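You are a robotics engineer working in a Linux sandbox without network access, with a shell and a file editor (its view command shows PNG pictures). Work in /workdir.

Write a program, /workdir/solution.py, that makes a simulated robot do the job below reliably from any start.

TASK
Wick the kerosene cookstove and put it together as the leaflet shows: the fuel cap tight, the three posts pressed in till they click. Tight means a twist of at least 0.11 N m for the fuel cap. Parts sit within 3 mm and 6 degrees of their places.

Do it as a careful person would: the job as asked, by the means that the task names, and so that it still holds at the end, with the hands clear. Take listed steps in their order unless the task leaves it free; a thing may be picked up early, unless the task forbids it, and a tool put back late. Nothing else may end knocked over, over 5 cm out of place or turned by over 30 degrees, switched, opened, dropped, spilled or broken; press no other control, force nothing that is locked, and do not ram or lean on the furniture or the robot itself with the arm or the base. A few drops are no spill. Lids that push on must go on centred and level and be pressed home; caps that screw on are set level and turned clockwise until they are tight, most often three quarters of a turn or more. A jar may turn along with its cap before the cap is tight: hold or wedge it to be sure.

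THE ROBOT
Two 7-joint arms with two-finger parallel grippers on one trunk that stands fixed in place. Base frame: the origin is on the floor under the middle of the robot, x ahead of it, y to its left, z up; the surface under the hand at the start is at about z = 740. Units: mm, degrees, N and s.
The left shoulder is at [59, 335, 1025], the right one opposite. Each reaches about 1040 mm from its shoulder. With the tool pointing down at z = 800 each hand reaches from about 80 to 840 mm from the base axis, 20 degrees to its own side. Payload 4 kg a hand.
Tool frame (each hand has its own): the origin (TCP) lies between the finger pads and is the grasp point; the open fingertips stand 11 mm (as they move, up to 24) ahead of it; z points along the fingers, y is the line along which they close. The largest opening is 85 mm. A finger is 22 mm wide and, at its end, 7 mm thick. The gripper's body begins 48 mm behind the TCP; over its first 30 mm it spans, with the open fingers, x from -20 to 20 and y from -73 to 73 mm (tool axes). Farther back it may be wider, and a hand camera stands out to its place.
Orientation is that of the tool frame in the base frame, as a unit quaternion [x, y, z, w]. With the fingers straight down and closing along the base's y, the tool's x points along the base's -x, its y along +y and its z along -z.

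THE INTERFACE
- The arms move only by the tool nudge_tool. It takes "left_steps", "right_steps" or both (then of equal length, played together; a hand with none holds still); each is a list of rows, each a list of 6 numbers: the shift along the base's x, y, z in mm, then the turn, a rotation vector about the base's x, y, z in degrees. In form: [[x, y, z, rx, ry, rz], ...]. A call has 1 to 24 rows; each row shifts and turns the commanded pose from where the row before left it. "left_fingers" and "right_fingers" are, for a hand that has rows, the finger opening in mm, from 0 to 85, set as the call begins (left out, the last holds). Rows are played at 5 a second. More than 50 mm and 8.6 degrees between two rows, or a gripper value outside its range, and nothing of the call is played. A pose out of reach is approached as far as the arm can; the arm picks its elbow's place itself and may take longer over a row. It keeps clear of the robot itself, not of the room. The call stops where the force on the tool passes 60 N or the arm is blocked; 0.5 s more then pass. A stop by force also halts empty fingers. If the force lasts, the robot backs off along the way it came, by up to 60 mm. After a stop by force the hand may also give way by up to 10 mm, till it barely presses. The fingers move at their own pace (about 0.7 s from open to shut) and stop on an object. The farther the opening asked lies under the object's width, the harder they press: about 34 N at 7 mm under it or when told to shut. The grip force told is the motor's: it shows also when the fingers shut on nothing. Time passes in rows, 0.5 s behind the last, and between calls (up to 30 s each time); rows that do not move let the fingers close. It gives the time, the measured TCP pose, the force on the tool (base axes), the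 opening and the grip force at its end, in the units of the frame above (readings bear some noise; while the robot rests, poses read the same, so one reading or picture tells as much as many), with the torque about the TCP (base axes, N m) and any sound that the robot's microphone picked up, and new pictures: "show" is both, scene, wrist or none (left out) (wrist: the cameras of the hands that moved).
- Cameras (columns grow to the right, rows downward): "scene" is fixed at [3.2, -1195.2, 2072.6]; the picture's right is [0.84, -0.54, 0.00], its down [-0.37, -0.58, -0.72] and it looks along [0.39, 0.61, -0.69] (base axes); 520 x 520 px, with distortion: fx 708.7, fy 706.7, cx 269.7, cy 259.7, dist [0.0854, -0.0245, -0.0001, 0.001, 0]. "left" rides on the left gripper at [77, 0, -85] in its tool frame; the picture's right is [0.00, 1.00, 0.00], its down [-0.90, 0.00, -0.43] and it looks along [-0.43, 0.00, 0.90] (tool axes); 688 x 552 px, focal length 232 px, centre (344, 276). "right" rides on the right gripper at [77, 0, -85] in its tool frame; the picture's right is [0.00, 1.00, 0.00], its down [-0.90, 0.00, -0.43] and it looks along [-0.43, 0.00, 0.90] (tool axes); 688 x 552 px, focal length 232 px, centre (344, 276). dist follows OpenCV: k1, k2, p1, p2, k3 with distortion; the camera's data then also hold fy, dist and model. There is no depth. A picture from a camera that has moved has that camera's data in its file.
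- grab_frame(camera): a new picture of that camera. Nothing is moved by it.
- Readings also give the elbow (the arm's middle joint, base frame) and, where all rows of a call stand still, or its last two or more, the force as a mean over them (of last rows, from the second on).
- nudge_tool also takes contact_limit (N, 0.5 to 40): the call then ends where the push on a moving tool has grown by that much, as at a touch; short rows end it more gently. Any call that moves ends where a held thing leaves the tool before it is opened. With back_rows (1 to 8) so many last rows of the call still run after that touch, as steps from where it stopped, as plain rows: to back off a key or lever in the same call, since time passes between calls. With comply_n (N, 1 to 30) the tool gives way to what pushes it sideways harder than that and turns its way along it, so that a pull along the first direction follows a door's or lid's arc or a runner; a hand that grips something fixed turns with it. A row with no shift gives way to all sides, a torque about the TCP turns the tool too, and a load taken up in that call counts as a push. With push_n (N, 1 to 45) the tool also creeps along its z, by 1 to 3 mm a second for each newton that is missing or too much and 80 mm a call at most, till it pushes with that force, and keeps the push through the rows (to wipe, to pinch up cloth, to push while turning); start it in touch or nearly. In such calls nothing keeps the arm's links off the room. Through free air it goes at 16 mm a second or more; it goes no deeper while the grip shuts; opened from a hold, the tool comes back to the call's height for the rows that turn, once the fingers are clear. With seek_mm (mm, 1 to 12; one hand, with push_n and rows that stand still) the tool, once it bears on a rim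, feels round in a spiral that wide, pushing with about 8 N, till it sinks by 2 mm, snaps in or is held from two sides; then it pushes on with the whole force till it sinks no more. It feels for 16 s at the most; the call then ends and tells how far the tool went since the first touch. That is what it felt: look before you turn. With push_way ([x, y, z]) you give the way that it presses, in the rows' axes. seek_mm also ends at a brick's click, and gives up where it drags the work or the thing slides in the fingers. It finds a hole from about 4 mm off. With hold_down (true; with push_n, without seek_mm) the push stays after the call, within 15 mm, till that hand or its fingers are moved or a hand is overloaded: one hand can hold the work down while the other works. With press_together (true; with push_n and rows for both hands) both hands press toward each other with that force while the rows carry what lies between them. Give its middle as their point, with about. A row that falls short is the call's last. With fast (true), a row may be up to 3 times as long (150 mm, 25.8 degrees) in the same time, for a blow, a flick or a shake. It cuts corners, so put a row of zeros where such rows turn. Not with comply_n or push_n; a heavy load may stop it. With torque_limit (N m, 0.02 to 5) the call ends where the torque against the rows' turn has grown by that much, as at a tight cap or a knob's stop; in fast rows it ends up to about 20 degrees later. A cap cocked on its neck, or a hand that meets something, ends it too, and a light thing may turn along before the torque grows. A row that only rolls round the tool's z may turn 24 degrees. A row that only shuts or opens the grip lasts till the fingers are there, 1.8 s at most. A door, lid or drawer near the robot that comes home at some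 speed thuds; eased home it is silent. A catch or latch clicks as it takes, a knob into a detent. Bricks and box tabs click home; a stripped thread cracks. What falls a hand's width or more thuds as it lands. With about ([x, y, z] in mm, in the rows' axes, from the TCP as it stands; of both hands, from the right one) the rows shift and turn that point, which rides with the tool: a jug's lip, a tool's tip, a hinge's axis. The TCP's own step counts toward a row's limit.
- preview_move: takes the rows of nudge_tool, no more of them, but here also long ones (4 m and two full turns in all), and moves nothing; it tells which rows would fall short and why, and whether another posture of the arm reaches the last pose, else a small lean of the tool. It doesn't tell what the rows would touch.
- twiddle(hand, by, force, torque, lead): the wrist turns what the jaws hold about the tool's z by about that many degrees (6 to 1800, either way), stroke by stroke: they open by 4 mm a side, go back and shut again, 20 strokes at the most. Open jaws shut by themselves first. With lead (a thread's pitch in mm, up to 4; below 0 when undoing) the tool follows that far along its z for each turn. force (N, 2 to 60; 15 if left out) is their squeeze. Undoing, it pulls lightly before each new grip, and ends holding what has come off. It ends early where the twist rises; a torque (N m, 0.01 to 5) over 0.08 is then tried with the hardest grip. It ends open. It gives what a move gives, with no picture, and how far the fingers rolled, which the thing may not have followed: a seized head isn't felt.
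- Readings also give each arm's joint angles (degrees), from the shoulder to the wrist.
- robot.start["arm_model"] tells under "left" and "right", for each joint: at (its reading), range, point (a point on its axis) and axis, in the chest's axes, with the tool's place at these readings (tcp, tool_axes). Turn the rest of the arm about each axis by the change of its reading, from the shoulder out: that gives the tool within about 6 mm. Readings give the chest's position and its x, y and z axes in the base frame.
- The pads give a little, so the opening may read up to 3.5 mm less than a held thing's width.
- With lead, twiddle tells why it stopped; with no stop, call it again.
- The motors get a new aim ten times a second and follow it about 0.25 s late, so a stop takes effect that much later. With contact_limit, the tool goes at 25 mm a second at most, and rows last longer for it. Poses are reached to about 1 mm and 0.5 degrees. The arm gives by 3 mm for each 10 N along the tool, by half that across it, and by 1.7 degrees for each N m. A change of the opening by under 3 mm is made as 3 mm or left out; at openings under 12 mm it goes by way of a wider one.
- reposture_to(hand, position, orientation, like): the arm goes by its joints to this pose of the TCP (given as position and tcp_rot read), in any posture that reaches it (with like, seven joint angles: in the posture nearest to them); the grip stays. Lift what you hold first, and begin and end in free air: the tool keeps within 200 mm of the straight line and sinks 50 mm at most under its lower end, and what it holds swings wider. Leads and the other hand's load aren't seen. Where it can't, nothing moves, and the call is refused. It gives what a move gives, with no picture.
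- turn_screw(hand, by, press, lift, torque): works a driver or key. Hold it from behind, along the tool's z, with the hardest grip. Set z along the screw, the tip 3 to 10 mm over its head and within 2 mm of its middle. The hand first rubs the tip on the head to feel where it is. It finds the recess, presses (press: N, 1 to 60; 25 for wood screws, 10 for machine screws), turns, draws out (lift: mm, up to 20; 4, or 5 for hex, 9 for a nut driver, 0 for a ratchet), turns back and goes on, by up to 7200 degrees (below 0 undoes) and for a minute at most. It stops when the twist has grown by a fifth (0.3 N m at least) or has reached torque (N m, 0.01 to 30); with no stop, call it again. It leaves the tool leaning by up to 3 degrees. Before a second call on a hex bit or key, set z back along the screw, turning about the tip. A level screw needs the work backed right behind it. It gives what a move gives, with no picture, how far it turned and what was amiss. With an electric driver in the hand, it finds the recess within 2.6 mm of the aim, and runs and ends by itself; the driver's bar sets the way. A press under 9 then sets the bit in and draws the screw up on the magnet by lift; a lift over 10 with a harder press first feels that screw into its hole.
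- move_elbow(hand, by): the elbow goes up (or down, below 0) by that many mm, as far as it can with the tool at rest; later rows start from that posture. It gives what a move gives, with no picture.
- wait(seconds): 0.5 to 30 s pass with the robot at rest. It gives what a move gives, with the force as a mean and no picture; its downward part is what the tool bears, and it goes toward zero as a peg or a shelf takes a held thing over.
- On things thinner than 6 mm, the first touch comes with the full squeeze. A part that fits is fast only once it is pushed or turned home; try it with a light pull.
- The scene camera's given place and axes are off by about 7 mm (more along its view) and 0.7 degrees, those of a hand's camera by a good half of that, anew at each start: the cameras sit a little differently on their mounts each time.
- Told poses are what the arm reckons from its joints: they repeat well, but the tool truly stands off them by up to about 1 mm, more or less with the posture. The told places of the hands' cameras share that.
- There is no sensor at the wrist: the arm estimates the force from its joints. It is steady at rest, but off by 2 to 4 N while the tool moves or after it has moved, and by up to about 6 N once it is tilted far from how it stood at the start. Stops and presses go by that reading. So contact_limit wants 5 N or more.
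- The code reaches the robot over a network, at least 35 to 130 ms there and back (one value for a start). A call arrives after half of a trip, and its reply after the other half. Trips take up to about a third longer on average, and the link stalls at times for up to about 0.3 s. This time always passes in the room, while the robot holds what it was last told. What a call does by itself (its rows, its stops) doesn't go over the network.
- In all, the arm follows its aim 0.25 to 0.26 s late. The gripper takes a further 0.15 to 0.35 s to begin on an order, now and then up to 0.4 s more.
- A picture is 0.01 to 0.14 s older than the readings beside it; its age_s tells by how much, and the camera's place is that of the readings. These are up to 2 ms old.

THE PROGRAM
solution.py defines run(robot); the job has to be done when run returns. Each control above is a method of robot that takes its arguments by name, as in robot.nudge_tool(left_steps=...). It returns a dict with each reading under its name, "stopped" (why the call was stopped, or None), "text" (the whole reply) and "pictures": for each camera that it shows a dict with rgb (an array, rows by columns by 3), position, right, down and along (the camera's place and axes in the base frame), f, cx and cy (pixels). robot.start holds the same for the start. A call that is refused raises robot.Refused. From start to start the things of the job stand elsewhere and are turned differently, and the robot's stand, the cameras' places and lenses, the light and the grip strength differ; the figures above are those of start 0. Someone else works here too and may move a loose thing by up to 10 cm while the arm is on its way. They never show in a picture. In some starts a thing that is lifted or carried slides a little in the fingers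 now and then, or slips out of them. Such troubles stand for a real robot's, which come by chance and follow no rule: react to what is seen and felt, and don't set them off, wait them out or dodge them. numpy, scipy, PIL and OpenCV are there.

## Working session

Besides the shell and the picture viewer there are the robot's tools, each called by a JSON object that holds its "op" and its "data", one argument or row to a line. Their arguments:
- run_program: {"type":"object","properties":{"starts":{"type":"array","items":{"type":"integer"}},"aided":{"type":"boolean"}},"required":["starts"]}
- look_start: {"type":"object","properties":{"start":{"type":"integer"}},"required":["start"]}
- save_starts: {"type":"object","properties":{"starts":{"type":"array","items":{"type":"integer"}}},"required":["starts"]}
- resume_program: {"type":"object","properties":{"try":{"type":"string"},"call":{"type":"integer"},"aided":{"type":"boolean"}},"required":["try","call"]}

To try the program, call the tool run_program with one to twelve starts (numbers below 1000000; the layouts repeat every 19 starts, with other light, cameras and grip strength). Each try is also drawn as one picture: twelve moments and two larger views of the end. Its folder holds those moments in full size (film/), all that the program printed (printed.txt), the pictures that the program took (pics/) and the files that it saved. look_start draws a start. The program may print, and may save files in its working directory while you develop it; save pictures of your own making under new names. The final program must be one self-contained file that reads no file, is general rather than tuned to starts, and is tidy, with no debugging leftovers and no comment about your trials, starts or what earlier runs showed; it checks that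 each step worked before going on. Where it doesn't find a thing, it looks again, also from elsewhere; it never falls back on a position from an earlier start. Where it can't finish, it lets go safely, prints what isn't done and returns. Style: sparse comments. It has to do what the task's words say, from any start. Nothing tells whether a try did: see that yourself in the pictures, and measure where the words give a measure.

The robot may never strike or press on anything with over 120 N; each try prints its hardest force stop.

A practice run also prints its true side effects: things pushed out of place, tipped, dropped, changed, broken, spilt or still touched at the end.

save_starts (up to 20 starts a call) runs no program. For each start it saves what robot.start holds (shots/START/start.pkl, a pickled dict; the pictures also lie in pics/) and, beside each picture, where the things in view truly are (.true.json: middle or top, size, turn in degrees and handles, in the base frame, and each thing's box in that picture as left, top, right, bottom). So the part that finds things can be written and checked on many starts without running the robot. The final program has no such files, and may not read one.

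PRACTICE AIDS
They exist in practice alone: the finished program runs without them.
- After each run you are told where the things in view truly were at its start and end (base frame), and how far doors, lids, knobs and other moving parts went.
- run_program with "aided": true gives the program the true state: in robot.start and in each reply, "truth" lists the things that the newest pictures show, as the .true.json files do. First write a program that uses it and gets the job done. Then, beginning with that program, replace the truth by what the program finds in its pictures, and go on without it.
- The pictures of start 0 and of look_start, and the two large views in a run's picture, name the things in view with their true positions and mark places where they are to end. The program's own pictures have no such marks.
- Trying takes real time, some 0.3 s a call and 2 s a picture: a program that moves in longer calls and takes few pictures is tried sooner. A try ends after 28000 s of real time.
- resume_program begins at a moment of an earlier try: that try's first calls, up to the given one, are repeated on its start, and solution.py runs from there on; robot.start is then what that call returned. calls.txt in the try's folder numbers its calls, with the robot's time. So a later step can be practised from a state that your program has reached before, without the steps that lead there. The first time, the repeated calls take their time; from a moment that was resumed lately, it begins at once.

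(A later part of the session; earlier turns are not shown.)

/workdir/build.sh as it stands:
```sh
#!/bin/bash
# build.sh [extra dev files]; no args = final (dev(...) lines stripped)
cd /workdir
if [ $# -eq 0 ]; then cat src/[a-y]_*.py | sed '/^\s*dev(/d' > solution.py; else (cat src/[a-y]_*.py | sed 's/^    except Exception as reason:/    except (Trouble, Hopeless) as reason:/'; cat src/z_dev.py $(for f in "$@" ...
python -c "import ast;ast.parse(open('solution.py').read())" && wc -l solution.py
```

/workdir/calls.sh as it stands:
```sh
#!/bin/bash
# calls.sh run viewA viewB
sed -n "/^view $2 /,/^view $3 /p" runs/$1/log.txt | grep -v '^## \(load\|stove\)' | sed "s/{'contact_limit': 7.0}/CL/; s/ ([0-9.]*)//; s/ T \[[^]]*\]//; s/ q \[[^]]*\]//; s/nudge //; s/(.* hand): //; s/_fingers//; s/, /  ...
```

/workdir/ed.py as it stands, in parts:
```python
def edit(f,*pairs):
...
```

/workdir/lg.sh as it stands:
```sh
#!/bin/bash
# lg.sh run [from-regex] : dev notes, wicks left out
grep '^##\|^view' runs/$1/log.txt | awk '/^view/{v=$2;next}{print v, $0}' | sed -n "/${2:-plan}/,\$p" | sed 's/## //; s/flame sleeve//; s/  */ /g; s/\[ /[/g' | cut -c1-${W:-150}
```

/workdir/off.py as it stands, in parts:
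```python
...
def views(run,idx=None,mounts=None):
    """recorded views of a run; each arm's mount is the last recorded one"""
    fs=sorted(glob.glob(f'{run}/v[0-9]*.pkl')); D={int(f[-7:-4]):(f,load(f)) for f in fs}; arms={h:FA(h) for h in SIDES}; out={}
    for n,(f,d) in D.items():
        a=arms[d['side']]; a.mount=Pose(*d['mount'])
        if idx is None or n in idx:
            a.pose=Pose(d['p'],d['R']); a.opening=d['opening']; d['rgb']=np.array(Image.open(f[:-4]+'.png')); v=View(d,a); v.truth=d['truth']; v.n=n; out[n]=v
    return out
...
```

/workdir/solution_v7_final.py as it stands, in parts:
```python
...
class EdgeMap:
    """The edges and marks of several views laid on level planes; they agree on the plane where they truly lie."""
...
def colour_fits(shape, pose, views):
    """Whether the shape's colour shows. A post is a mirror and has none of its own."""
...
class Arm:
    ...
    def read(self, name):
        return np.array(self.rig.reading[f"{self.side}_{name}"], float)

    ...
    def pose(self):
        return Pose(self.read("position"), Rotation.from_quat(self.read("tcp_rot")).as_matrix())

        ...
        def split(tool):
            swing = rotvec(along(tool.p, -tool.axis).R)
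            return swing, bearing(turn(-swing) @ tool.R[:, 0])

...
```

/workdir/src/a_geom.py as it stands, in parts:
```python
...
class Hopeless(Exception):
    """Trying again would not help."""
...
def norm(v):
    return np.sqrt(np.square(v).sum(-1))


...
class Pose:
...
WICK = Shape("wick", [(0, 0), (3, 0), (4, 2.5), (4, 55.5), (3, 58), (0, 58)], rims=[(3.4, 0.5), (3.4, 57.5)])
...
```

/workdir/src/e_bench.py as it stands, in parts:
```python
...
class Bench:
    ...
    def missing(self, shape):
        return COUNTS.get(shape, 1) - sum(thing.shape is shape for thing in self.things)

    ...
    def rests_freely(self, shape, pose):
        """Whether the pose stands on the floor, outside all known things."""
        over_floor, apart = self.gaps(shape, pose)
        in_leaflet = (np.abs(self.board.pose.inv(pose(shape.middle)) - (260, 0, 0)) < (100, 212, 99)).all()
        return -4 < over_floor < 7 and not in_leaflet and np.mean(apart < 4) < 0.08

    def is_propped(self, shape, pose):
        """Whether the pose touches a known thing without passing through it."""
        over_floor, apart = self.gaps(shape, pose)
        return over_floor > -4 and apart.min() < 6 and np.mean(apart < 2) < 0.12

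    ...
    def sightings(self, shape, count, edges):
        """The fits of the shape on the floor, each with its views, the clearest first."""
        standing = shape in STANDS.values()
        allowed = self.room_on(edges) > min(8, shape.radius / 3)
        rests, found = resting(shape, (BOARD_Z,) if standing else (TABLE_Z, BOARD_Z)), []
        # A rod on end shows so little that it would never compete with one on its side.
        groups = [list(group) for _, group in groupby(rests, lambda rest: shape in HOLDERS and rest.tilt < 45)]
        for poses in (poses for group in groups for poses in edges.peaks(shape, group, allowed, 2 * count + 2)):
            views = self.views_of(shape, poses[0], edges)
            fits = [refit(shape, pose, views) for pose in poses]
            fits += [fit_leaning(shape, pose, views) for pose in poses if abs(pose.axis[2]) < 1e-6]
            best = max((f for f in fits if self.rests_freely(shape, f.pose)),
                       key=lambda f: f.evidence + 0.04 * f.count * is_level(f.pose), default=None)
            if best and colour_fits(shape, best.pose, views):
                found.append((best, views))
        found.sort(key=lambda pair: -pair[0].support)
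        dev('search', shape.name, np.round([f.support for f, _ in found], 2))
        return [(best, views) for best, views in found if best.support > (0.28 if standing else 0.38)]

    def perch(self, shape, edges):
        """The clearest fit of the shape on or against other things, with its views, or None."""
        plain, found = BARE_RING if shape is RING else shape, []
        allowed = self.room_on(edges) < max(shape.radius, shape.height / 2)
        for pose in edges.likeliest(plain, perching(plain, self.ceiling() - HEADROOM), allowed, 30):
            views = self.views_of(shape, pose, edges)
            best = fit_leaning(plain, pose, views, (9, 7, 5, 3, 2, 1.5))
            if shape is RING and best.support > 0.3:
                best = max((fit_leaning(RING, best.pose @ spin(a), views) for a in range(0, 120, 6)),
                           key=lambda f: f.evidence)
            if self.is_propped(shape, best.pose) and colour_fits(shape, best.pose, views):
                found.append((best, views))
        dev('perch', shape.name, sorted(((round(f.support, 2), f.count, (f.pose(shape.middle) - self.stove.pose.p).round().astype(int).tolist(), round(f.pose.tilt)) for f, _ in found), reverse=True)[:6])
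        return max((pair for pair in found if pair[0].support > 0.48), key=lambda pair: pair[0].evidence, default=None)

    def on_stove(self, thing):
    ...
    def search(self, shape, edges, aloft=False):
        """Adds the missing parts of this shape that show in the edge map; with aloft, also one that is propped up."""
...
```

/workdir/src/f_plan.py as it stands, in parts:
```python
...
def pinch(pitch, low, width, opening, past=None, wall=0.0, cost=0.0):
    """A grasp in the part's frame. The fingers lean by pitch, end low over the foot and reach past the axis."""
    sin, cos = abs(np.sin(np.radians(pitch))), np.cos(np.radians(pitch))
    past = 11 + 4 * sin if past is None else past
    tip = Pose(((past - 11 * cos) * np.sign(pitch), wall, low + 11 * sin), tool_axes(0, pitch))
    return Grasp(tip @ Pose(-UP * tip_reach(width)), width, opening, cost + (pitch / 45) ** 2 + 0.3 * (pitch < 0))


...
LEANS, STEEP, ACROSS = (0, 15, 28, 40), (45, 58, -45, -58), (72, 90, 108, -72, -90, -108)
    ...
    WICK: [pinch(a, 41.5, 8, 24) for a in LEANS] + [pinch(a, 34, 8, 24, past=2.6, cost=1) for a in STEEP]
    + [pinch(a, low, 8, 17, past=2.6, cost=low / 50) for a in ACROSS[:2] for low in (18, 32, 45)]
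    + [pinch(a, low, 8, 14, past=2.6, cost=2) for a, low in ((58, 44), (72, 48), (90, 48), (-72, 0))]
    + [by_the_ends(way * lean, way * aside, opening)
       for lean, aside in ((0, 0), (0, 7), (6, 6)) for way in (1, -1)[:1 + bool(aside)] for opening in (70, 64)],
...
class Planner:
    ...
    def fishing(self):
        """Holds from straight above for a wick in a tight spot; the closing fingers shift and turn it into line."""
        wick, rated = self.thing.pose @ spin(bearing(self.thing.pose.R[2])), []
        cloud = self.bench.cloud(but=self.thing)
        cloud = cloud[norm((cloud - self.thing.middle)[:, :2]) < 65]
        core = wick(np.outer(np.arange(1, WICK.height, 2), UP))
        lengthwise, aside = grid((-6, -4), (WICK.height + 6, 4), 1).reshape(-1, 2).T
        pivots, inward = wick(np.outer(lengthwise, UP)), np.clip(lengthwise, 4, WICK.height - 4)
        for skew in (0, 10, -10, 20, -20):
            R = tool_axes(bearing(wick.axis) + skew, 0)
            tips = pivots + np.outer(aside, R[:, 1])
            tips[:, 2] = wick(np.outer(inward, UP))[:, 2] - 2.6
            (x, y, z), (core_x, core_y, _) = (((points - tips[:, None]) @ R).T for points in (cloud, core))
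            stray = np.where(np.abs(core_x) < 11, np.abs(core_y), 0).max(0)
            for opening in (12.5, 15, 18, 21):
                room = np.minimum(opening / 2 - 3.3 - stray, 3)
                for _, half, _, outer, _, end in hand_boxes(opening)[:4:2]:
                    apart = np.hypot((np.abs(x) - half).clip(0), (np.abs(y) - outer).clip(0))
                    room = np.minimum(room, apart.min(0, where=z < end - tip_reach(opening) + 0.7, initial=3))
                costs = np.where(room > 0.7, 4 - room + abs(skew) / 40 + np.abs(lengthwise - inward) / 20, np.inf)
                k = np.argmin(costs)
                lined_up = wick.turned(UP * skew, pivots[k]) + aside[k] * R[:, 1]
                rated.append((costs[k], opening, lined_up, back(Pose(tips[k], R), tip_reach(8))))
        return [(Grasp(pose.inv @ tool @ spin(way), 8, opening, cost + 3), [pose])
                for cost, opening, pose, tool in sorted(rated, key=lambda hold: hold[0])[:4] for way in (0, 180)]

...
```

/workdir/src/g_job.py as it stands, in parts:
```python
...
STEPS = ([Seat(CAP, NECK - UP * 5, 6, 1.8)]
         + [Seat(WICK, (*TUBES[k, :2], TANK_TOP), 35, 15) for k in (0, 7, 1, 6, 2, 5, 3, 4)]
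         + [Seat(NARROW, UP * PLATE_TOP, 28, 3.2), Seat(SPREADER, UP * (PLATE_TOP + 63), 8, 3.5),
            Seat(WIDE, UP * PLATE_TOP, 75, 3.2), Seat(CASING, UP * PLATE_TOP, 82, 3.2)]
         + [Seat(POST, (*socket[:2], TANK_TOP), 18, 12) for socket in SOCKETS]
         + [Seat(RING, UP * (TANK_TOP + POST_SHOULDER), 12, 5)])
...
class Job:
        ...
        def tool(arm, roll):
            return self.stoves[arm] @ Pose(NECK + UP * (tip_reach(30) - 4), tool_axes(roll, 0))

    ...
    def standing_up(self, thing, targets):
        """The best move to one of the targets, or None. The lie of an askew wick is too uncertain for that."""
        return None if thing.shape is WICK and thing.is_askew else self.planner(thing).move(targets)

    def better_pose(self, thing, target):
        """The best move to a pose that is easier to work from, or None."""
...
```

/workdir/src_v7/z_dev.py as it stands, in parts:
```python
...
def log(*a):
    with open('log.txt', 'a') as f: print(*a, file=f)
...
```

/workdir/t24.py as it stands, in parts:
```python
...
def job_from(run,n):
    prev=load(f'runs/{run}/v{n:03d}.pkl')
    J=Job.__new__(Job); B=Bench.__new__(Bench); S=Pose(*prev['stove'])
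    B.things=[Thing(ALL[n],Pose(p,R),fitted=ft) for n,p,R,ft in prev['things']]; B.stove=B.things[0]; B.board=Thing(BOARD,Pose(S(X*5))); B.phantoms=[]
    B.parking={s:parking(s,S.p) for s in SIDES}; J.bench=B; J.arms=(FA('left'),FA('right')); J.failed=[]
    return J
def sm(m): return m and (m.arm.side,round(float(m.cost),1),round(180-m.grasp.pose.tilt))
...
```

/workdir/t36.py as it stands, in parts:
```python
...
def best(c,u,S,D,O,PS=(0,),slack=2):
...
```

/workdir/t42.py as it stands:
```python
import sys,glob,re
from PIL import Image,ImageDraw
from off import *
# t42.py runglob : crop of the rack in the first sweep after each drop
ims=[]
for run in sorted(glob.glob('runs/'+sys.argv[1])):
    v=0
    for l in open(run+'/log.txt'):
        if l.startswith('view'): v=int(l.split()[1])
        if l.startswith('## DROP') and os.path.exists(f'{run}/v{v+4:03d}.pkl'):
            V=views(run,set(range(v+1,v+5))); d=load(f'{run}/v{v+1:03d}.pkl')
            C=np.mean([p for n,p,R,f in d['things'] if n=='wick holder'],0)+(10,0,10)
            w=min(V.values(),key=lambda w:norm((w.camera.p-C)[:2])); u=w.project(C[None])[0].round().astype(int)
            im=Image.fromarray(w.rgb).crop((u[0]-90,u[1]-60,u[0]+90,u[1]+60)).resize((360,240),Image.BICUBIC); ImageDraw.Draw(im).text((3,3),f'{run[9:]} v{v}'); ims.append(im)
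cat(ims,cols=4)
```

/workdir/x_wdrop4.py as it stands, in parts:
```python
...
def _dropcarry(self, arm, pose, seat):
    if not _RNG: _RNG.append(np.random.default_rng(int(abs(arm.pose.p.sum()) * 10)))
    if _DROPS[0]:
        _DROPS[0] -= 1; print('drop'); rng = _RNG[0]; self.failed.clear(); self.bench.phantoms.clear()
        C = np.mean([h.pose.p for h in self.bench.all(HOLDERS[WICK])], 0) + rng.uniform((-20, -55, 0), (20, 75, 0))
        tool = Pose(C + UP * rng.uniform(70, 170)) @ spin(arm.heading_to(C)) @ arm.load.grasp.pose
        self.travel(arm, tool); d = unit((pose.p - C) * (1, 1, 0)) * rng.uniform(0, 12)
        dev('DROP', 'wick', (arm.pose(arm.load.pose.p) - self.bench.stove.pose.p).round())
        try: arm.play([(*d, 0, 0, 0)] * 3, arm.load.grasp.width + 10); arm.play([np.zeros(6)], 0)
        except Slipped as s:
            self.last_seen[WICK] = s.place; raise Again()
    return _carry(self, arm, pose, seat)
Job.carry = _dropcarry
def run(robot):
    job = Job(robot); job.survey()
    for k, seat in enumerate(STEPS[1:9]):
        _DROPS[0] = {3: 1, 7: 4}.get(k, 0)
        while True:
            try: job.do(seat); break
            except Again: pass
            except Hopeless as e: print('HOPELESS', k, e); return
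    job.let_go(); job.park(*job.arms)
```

View /workdir/v/a.png

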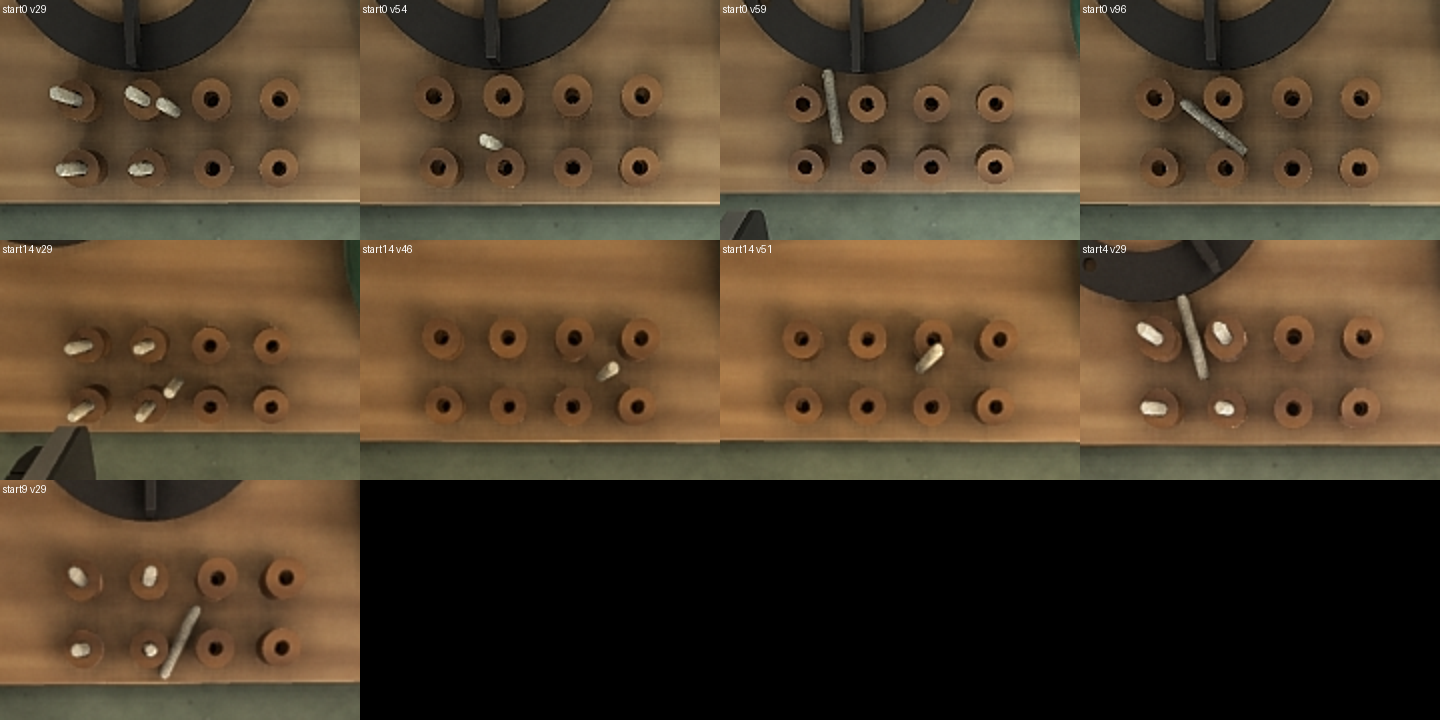

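```bash
cd /workdir && python3 - <<'EOF'
from ed import edit
edit('f_plan.py',
('''for a in ACROSS[:2] for low in (18, 32, 45)]
    + [pinch(a, low, 8, 14, past=2.6, cost=2) for a, low in ((58, 44), (72, 48), (90, 48), (-72, 0))]
''','''for a in ACROSS[:2] for low in (18, 32)]
'''),
('for skew in (0, 10, -10, 20, -20):','for skew in range(-32, 33, 8):'),
('''            for opening in (12.5, 15, 18, 21):
                room = np.minimum(opening / 2 - 3.3 - stray, 3)
''','''            for opening in (12.5, 15, 18, 21, 24):
                # A finger may graze the wick, which gives way, but nothing else.
                room = np.minimum(0.65 * (opening / 2 - stray) - 0.9, 3)
'''))
edit('e_bench.py',
('''np.mean(apart < 4) < 0.08''','''np.mean(apart < min(4, shape.radius / 3)) < 0.08'''),
('''        return [(best, views) for best, views in found if best.support > (0.28 if standing else 0.38)]
''','''        least = 0.28 if standing else 0.46 if shape is WICK else 0.38
        return [(best, views) for best, views in found if best.support > least]
'''),
('''            if self.is_propped(shape, best.pose) and colour_fits(shape, best.pose, views):
''','''            convincing = best.support > 0.48 and (shape is not WICK or best.evidence > 27)
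            if convincing and self.is_propped(shape, best.pose) and colour_fits(shape, best.pose, views):
'''),
('''        return max((pair for pair in found if pair[0].support > 0.48), key=lambda pair: pair[0].evidence, default=None)
''','''        return max(found, key=lambda pair: pair[0].evidence, default=None)
'''))
EOF
cat > t43.py <<'EOF'
from t24 import *
# replay the search after each drop, then plan
import re
def dev(*a,**k): pass
for run in sorted(glob.glob('runs/'+sys.argv[1])):
    v=0
    for l in open(run+'/log.txt'):
        if l.startswith('view'): v=int(l.split()[1])
        if l.startswith('## DROP wick') and os.path.exists(f'{run}/v{v+4:03d}.pkl'):
            V=list(views(run,set(range(v+1,v+5))).values()); J=job_from(run[5:],v+1); B=J.bench; old=list(B.things); t0=time.time()
            if B.missing(WICK)!=1 or len({w.arm.side for w in V})>1 or np.ptp([w.tool.p[2] for w in V])>9: continue
            m=np.mean([w.tool.p for w in V],0); B.search(WICK,EdgeMap(V,m[:2]-260,m[:2]+260,990),True); t1=time.time()
            for t in [t for t in B.things if t not in old] or [None]:
                if not t: print(run[5:],v,'none'); break
                T=min((x for w in V for x in w.truth if x['name']=='cotton wick'),key=lambda x:norm(t.middle-x['centre']))
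                target=B.stove.pose@Pose(STEPS[8].place); B.things=[o for o in B.things if o is t or o.shape is not WICK or o.fitted]
                m=len(sys.argv)>2 and (J.standing_up(t,[target]) or J.better_pose(t,target))
                print(run[5:],v,(t.middle-B.stove.pose.p).round(),'err',(t.middle-T['centre']).round(1),f"tilt {t.pose.tilt:.0f}/{T['tilt']}",m and (sm(m),m.grasp.opening,round(m.grasp.cost,1),round(m.put.tilt)),round(t1-t0),round(time.time()-t1),flush=True)
EOF
python3 t43.py '038*' plan
```

```text
038_start0 29 [-87. 241.  29.] err [-0.4 -0.4  0. ] tilt 0/0 (('left', 0.2, 15), 24, 0.1, 0) 3 0
038_start0 54 [-112.  268.   29.] err [-0.5 -0.2  0. ] tilt 0/0 (('left', 0.5, 15), 24, 0.1, 0) 3 0
038_start0 59 [-83. 291.   4.] err [ 0.3 -0.  -0.1] tilt 90/90 (('left', 8.4, 90), 12.5, np.float64(5.8), 90) 3 13
038_start0 96 [-98. 272.   4.] err [-0.3 -0.3 -0. ] tilt 90/90 None 7 12
038_start14 29 [-112.  240.   29.] err [-2.6  0.3  0. ] tilt 0/0 (('left', 0.5, 15), 24, 0.1, 0) 3 0
038_start14 46 [-106.  191.   29.] err [-2.1  0.   0. ] tilt 0/0 (('left', 0.6, 15), 24, 0.1, 0) 3 0
038_start14 51 [-96. 218.  33.] err [-1.4  0.   4.1] tilt 10/10 (('left', 3.4, 45), 24, 2.0, 90) 7 9
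038_start4 29 [-77. 286.   4.] err [ 0.8 -0.3 -0. ] tilt 90/90 (('left', 9.7, 90), 12.5, np.float64(6.3), 90) 3 13
038_start9 29 [-125.  237.    4.] err [-0.4 -0.9 -0.1] tilt 90/90 (('right', 10.5, 90), 21, np.float64(5.5), 90) 6 11
```

```bash
cd /workdir && python3 - <<'EOF'
s=open('x_wdrop4.py').read()
s=s.replace("rng.uniform((-20, -55, 0), (20, 75, 0))","rng.uniform((-20, -30, 0), (20, 90, 0))").replace("rng.uniform(0, 12)","rng.uniform(8, 30)").replace("rng.uniform(70, 170)","rng.uniform(100, 170)")
s=s.replace("{3: 1, 7: 4}","{7: 5}")
s=s.replace("def run(robot):","""_detour = Job.detour; _OUT = [0]
def _dd(self, thing, target):
    try: r = _detour(self, thing, target); _OUT[0] = 0; return r
    except Trouble:
        _OUT[0] += 1
        if _OUT[0] > 2: raise Hopeless('out of reach thrice')
        raise
Job.detour = _dd
def run(robot):""")
open('x_wdrop4.py','w').write(s)
EOF
./build.sh x_wdrop4.py
```

```text
1880 solution.py
```

{"op": "run_program", "data": {
  "starts": [0,9,14,4],
  "aided": true
}}

```text
start 0: the program ran to its end; ended at 665 s after 393 calls; force stops 0; side effects: none; picture: runs/039_start0/film.png
truly, at the start (base frame, mm): cotton wick middle [595.0, 105.0, 781.0], turned -90.0 degrees; cotton wick middle [595.0, 153.0, 781.0], turned -90.0 degrees; cotton wick middle [595.0, 201.0, 781.0], turned -90.0 degrees; cotton wick middle [595.0, 249.0, 781.0], turned -90.0 degrees; cotton wick middle [547.0, 105.0, 781.0], turned -90.0 degrees; cotton wick middle [547.0, 153.0, 781.0], turned -90.0 degrees; cotton wick middle [547.0, 201.0, 781.0], turned -90.0 degrees; cotton wick middle [547.0, 249.0, 781.0], turned -90.0 degrees; narrow flame sleeve middle [497.0, -213.0, 782.0], turned -106.0 degrees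; flame spreader middle [659.0, -239.0, 764.0], turned -8.0 degrees; wide flame sleeve middle [760.0, -450.0, 793.0], turned 65.0 degrees; burner casing middle [778.0, -255.0, 799.0], turned -90.0 degrees; pot ring middle [715.0, 209.0, 764.0], turned -89.0 degrees; fuel cap middle [591.0, -420.0, 761.0], turned -116.0 degrees; stove post middle [565.0, -220.0, 820.0], turned -90.0 degrees; stove post middle [565.0, -280.0, 820.0], turned -90.0 degrees
truly, at the end (base frame, mm): cotton wick middle [701.0, -85.0, 841.0], turned -88.0 degrees; cotton wick middle [675.0, -96.0, 841.0], turned -15.0 degrees; cotton wick middle [650.0, -86.0, 841.0], turned -166.0 degrees; cotton wick middle [639.0, -59.0, 841.0], turned 127.0 degrees; cotton wick middle [711.0, -59.0, 841.0], turned -165.0 degrees; cotton wick middle [701.0, -35.0, 841.0], turned 164.0 degrees; cotton wick middle [676.0, -24.0, 841.0], turned -45.0 degrees; narrow flame sleeve middle [497.0, -213.0, 782.0], turned -106.0 degrees; flame spreader middle [659.0, -239.0, 764.0], turned -8.0 degrees; wide flame sleeve middle [760.0, -450.0, 793.0], turned 65.0 degrees; burner casing middle [778.0, -255.0, 799.0], turned -90.0 degrees; pot ring middle [715.0, 209.0, 764.0], turned -89.0 degrees; fuel cap middle [591.0, -420.0, 761.0], turned -116.0 degrees; stove post middle [565.0, -220.0, 820.0], turned -90.0 degrees; stove post middle [565.0, -280.0, 820.0], turned -90.0 degrees; stove post middle [565.0, -340.0, 820.0], turned -90.0 degrees
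drop
drop
the wick is not where it was; trying again
drop
drop
drop

start 9: the program ran to its end; ended at 514 s after 286 calls; force stops 0; side effects: none; picture: runs/039_start9/film.png
truly, at the start (base frame, mm): cotton wick middle [545.0, 155.0, 781.0], turned -90.0 degrees; cotton wick middle [545.0, 203.0, 781.0], turned -90.0 degrees; cotton wick middle [545.0, 251.0, 781.0], turned -90.0 degrees; cotton wick middle [545.0, 299.0, 781.0], turned -90.0 degrees; cotton wick middle [497.0, 155.0, 781.0], turned -90.0 degrees; cotton wick middle [497.0, 203.0, 781.0], turned -90.0 degrees; cotton wick middle [497.0, 251.0, 781.0], turned -90.0 degrees; cotton wick middle [497.0, 299.0, 781.0], turned -90.0 degrees; narrow flame sleeve middle [615.0, -190.0, 787.0], turned -90.0 degrees; flame spreader middle [610.0, -280.0, 764.0], turned -90.0 degrees; wide flame sleeve middle [779.0, -381.0, 791.0], turned 106.0 degrees; burner casing middle [728.0, -205.0, 799.0], turned -90.0 degrees; pot ring middle [685.0, 250.0, 764.0], turned -90.0 degrees; fuel cap middle [531.0, -357.0, 761.0], turned -55.0 degrees; stove post middle [515.0, -170.0, 820.0], turned -90.0 degrees; stove post middle [515.0, -230.0, 820.0], turned -90.0 degrees
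truly, at the end (base frame, mm): cotton wick middle [651.0, -35.0, 841.0], turned -39.0 degrees; cotton wick middle [625.0, -47.0, 841.0], turned 0.0 degrees; cotton wick middle [600.0, -36.0, 841.0], turned -59.0 degrees; cotton wick middle [521.0, 251.0, 756.0], turned 149.0 degrees; cotton wick middle [661.0, -10.0, 841.0], turned -153.0 degrees; cotton wick middle [650.0, 16.0, 841.0], turned 123.0 degrees; cotton wick middle [625.0, 26.0, 841.0], turned -165.0 degrees; cotton wick middle [599.0, 16.0, 841.0], turned -120.0 degrees; narrow flame sleeve middle [615.0, -190.0, 787.0], turned -90.0 degrees; flame spreader middle [610.0, -280.0, 764.0], turned -90.0 degrees; wide flame sleeve middle [779.0, -382.0, 791.0], turned 106.0 degrees; burner casing middle [728.0, -205.0, 799.0], turned -90.0 degrees; pot ring middle [685.0, 250.0, 764.0], turned -90.0 degrees; fuel cap middle [531.0, -357.0, 761.0], turned -55.0 degrees; stove post middle [515.0, -170.0, 820.0], turned -90.0 degrees; stove post middle [515.0, -230.0, 820.0], turned -90.0 degrees
the wick slipped out of the hand; trying again
drop
drop
the wick is out of reach; trying again
the wick is out of reach; trying again
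HOPELESS 7 out of reach thrice

start 14: the program ran to its end; ended at 734 s after 428 calls; force stops 0; side effects: none; picture: runs/039_start14/film.png
truly, at the start (base frame, mm): cotton wick middle [595.0, 55.0, 781.0], turned -90.0 degrees; cotton wick middle [595.0, 103.0, 781.0], turned -90.0 degrees; cotton wick middle [595.0, 151.0, 781.0], turned -90.0 degrees; cotton wick middle [595.0, 199.0, 781.0], turned -90.0 degrees; cotton wick middle [547.0, 55.0, 781.0], turned -90.0 degrees; cotton wick middle [547.0, 103.0, 781.0], turned -90.0 degrees; cotton wick middle [547.0, 151.0, 781.0], turned -90.0 degrees; cotton wick middle [547.0, 199.0, 781.0], turned -90.0 degrees; narrow flame sleeve middle [691.0, -507.0, 787.0], turned -176.0 degrees; flame spreader middle [580.0, -484.0, 764.0], turned -109.0 degrees; wide flame sleeve middle [805.0, -521.0, 789.0], turned 21.0 degrees; burner casing middle [778.0, -305.0, 799.0], turned -90.0 degrees; pot ring middle [769.0, 234.0, 764.0], turned 9.0 degrees; fuel cap middle [733.0, -411.0, 761.0], turned 100.0 degrees; stove post middle [565.0, -270.0, 820.0], turned -90.0 degrees; stove post middle [565.0, -330.0, 820.0], turned -90.0 degrees
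truly, at the end (base frame, mm): cotton wick middle [701.0, -135.0, 841.0], turned -106.0 degrees; cotton wick middle [675.0, -145.0, 841.0], turned -150.0 degrees; cotton wick middle [650.0, -135.0, 841.0], turned 1.0 degrees; cotton wick middle [639.0, -109.0, 841.0], turned 144.0 degrees; cotton wick middle [711.0, -109.0, 841.0], turned -165.0 degrees; cotton wick middle [701.0, -85.0, 841.0], turned -179.0 degrees; cotton wick middle [675.0, -74.0, 841.0], turned -45.0 degrees; cotton wick middle [650.0, -84.0, 841.0], turned -166.0 degrees; narrow flame sleeve middle [691.0, -507.0, 787.0], turned -176.0 degrees; flame spreader middle [580.0, -484.0, 764.0], turned -109.0 degrees; wide flame sleeve middle [805.0, -521.0, 789.0], turned 21.0 degrees; burner casing middle [778.0, -305.0, 799.0], turned -90.0 degrees; pot ring middle [769.0, 234.0, 764.0], turned 9.0 degrees; fuel cap middle [733.0, -411.0, 761.0], turned 100.0 degrees; stove post middle [565.0, -270.0, 820.0], turned -90.0 degrees; stove post middle [565.0, -330.0, 820.0], turned -90.0 degrees
drop
drop
drop
drop
the wick is not where it was; trying again
drop

start 4: the program ran to its end; ended at 634 s after 375 calls; force stops 0; side effects: none; picture: runs/039_start4/film.png
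truly, at the start (base frame, mm): cotton wick middle [545.0, 155.0, 781.0], turned -90.0 degrees; cotton wick middle [545.0, 203.0, 781.0], turned -90.0 degrees; cotton wick middle [545.0, 251.0, 781.0], turned -90.0 degrees; cotton wick middle [545.0, 299.0, 781.0], turned -90.0 degrees; cotton wick middle [497.0, 155.0, 781.0], turned -90.0 degrees; cotton wick middle [497.0, 203.0, 781.0], turned -90.0 degrees; cotton wick middle [497.0, 251.0, 781.0], turned -90.0 degrees; cotton wick middle [497.0, 299.0, 781.0], turned -90.0 degrees; narrow flame sleeve middle [615.0, -190.0, 787.0], turned -90.0 degrees; flame spreader middle [458.0, -111.0, 760.0], turned 85.0 degrees; wide flame sleeve middle [801.0, -404.0, 788.0], turned 55.0 degrees; burner casing middle [728.0, -205.0, 799.0], turned -90.0 degrees; pot ring middle [670.0, 310.0, 764.0], turned -176.0 degrees; fuel cap middle [641.0, -354.0, 761.0], turned -26.0 degrees; stove post middle [515.0, -170.0, 820.0], turned -90.0 degrees; stove post middle [515.0, -230.0, 820.0], turned -90.0 degrees
truly, at the end (base frame, mm): cotton wick middle [651.0, -35.0, 841.0], turned -75.0 degrees; cotton wick middle [625.0, -46.0, 841.0], turned 0.0 degrees; cotton wick middle [599.0, -35.0, 841.0], turned -29.0 degrees; cotton wick middle [589.0, -10.0, 841.0], turned 39.0 degrees; cotton wick middle [661.0, -10.0, 841.0], turned -151.0 degrees; cotton wick middle [651.0, 16.0, 841.0], turned 164.0 degrees; cotton wick middle [625.0, 27.0, 841.0], turned -74.0 degrees; narrow flame sleeve middle [615.0, -190.0, 787.0], turned -90.0 degrees; flame spreader middle [458.0, -111.0, 760.0], turned 85.0 degrees; wide flame sleeve middle [801.0, -404.0, 788.0], turned 55.0 degrees; burner casing middle [728.0, -205.0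, 799.0], turned -90.0 degrees; pot ring middle [670.0, 310.0, 764.0], turned -176.0 degrees; fuel cap middle [641.0, -354.0, 761.0], turned -26.0 degrees; stove post middle [515.0, -170.0, 820.0], turned -90.0 degrees; stove post middle [515.0, -230.0, 820.0], turned -90.0 degrees; stove post middle [515.0, -290.0, 820.0], turned -90.0 degrees
drop
the wick slipped out of the hand; trying again
drop
drop
the wick slipped out of the hand; trying again
drop
drop
```

```bash
cd /workdir && python3 t42.py '039*' && for r in 039_start0 039_start9 039_start14 039_start4; do echo == $r; W=110 ./lg.sh $r DROP | grep 'DROP\|detour\|again wick [01]\|reach' | sed 's/np.float64//g; s/ax\[.*//' ; done; grep -h -B3 "left the tool" runs/039_start4/log.txt runs/038_start14/log.txt | grep -v '^#-' | sed "s/ T \[[^]]*\]//; s/ q \[[^]]*\]//" | cut -c1-150 | grep -B2 "left the tool" | head -50
```

```text
== 039_start0
41 DROP wick [-99. 231. 132.]
46 DROP wick [-109. 244. 108.]
50 detour wick left 6.6 [479.2 330.7 744. ] 
51 again wick 0.50 [0.7 -0.4 0. ] err[-0.1 -0.8 -0.1] tilt 90.0/90
52 detour wick left 3.9 [593.8 105.1 752. ] 
53 again wick 0.30 [-0.1 3.4 0. ] err[-2.8 4.1 0. ] tilt 90.0/90
57 detour wick left 4.6 [593.8 105.1 752. ] 
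58 again wick 0.73 [0. -1.4 0. ] err[-1. -1.5 -0.2] tilt 90.0/90
60 DROP wick [-109. 214. 111.]
65 again wick 0.39 [-0.8 0. 0. ] err[2. -3.5 0. ] tilt 0.0/169
65 DROP wick [-87. 293. 122.]
69 detour wick left 8.3 [479.2 330.7 744. ] 
70 again wick 0.66 [-0.7 0. 0. ] err[-0.6 -1.2 0. ] tilt 90.0/90
71 detour wick left 3.9 [593.8 105.1 752. ] 
72 again wick 0.65 [0.2 -0.3 0. ] err[-1.3 1.4 0. ] tilt 90.0/90
74 DROP wick [-118. 322. 145.]
79 again wick 0.71 [0.2 -0.5 0. ] err[-0.3 -0.8 0. ] tilt 0.0/0
== 039_start9
46 DROP wick [-123. 326. 143.]
50 detour wick right 8.4 [511.2 -441.2 744. ] 
51 again wick 0.70 [1.3 1.3 0. ] err[-0.1 0.4 -0.1] tilt 90.0/90
52 detour wick right 4.2 [544.6 155.2 752. ] 
53 again wick 0.64 [-0.9 0.7 0. ] err[-0.1 1.5 0. ] tilt 90.0/90
55 DROP wick [-89. 318. 141.]
== 039_start14
41 DROP wick [-99. 292. 114.]
45 detour wick left 6.9 [478.5 338.5 744. ] 
46 again wick 0.74 [1.6 -0.1 0. ] err[-0.6 0.7 -0.1] tilt 90.0/90
47 detour wick left 3.8 [593.5 55.1 752. ] 
48 again wick 0.69 [-0.9 3. 0. ] err[-1.3 1.5 0. ] tilt 90.0/90
50 DROP wick [-102. 313. 127.]
55 again wick 0.77 [0.5 -0.1 0. ] err[-1.4 0.2 0. ] tilt 0.0/180
55 DROP wick [-113. 277. 158.]
60 again wick 0.68 [0.6 0.4 0. ] err[-1.5 0.5 0. ] tilt 0.0/180
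60 DROP wick [-93. 301. 169.]
64 detour wick left 4.0 [478.5 338.5 744. ] 
65 again wick 0.28 [-0.6 -0.1 -2.1] err[-4.6 1.6 4.1] tilt 61.5/58
69 detour wick left 4.9 [478.5 338.5 744. ] 
70 again wick 0.70 [0. -0.2 1.3] err[-3.2 1.1 3.3] tilt 59.1/58
71 detour wick left 3.8 [593.5 55.1 752. ] 
72 again wick 0.70 [-0. 4.5 0. ] err[-1.3 2. 0. ] tilt 90.0/90
74 DROP wick [-101. 285. 143.]
78 detour wick left 4.6 [478.5 338.5 744. ] 
79 again wick 0.73 [1.1 0.4 0. ] err[-0.4 0.8 -0. ] tilt 90.0/90
80 detour wick left 3.8 [593.5 55.1 752. ] 
81 again wick 0.74 [-0.4 1.7 0. ] err[-0.7 1.2 0. ] tilt 90.0/90
== 039_start4
41 DROP wick [-90. 221. 122.]
45 detour wick left 6.9 [455.5 424.1 743.9] 
46 again wick 0.68 [0.1 -0.2 0. ] err[1.2 -0.7 -0.1] tilt 90.0/90
47 detour wick left 4.9 [545. 154.4 752. ] 
48 again wick 0.68 [0.9 1.2 0. ] err[2.9 1.3 -0.1] tilt 90.0/90
54 DROP wick [-96. 307. 157.]
59 again wick 0.76 [0.4 0.4 0. ] err[1.4 -0.4 0. ] tilt 0.0/0
59 DROP wick [-84. 254. 144.]
63 detour wick left 8.7 [459.4 409.6 744. ] 
64 again wick 0.69 [0.5 -0.7 0. ] err[0.5 -0.7 -0.1] tilt 90.0/90
65 detour wick left 4.9 [545. 154.4 752. ] 
66 again wick 0.71 [1.2 -0.6 0. ] err[2.6 0.2 0. ] tilt 90.0/90
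72 DROP wick [-113. 286. 129.]
77 again wick 0.76 [0.5 0.7 0. ] err[1.3 -0.3 0. ] tilt 0.0/180
77 DROP wick [-95. 308. 165.]
82 again wick 0.78 [-0.2 0.6 0. ] err[0.5 -0.3 0. ] tilt 0.0/180
```

View /workdir/v/a.png

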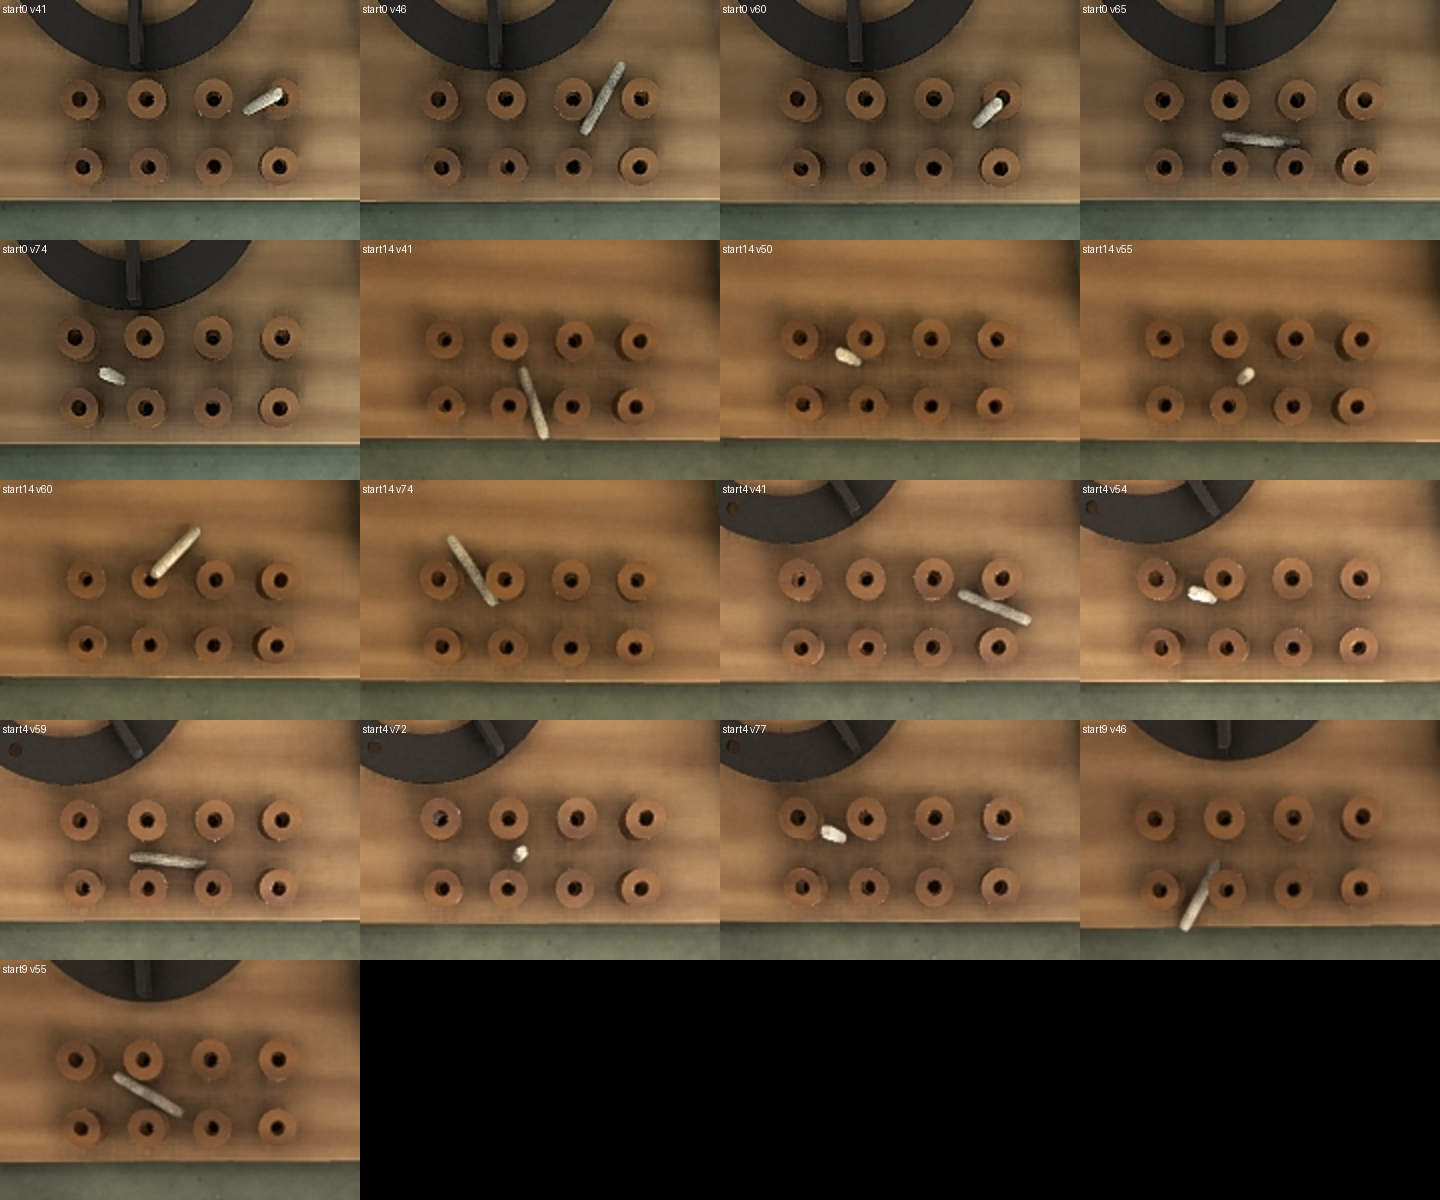

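```bash
cd /workdir && ./build.sh && cp solution.py solution_v8a.py && awk 'length>120' solution.py | wc -l; W=120 ./calls.sh 039_start4 48 50 | grep -v '^#-' | head -32
```

```text
1789 solution.py
0
view 48 left
## again wick 0.68 [0.9 1.2 0. ] err[ 2.9  1.3 -0.1] tilt 90.0/90
212 l 1  t 351.8 [475.1 438.7 808.1] F [0.5 -2.3 -0.9] o 23.5 
213 l 12 CL t 354.7 [454.5 423.4 768.0] F [1.9 -2.3 -0.5] o 23.5 
214 l 1  t 355.5 [454.8 423.8 768.1] F [1.8 -2.3 -0.3] o 23.5 
215 l 1 {'left': 0.0} t 357.0 [455.3 424.6 768.1] F [2.0 -2.0 0.1] o 7.7 
216 l 5  t 358.7 [455.4 425.1 941.3] F [0.3 -1.6 -0.7] o 7.7 
217 l 23  t 363.9 [556.7 174.5 968.4] F [1.8 -0.9 -1.4] o 7.7 
218 move_ l 0 {'by': 300} t 365.7 [556.6 174.7 968.4] F [2.3 -2.0 -1.2] o 7.7 ['left hand out of reach approached as far
219 l 4  t 367.1 [556.2 174.7 855.3] F [1.9 -2.9 -0.9] o 7.7 
view 49 left
221 l 6 CL t 368.9 [556.6 175.2 838.7] F [2.4 -3.8 -0.9] o 7.7 
222 l 17 CL t 370.7 [556.6 174.2 825.6] F [0.7 -2.0 -0.1] o 0.0 ['stopped in row 7 the held thing left the tool; the com
223 l 4  t 372.1 [556.5 174.7 935.1] F [2.2 -2.2 -1.5] o 0.0 
224 l 20 {'left': 85.0} t 376.7 [580.9 226.6 1019.1] F [-1.1 2.1 -0.4] o 85.1 
225 l 2  t 377.7 [579.9 227.2 1019.4] F [-0.1 2.6 -0.8] o 85.1 
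226 l 1 {'left': 85.0} t 378.4 [580.1 226.9 1019.6] F [-1.6 2.8 -0.2] o 85.1 
view 50 left
```

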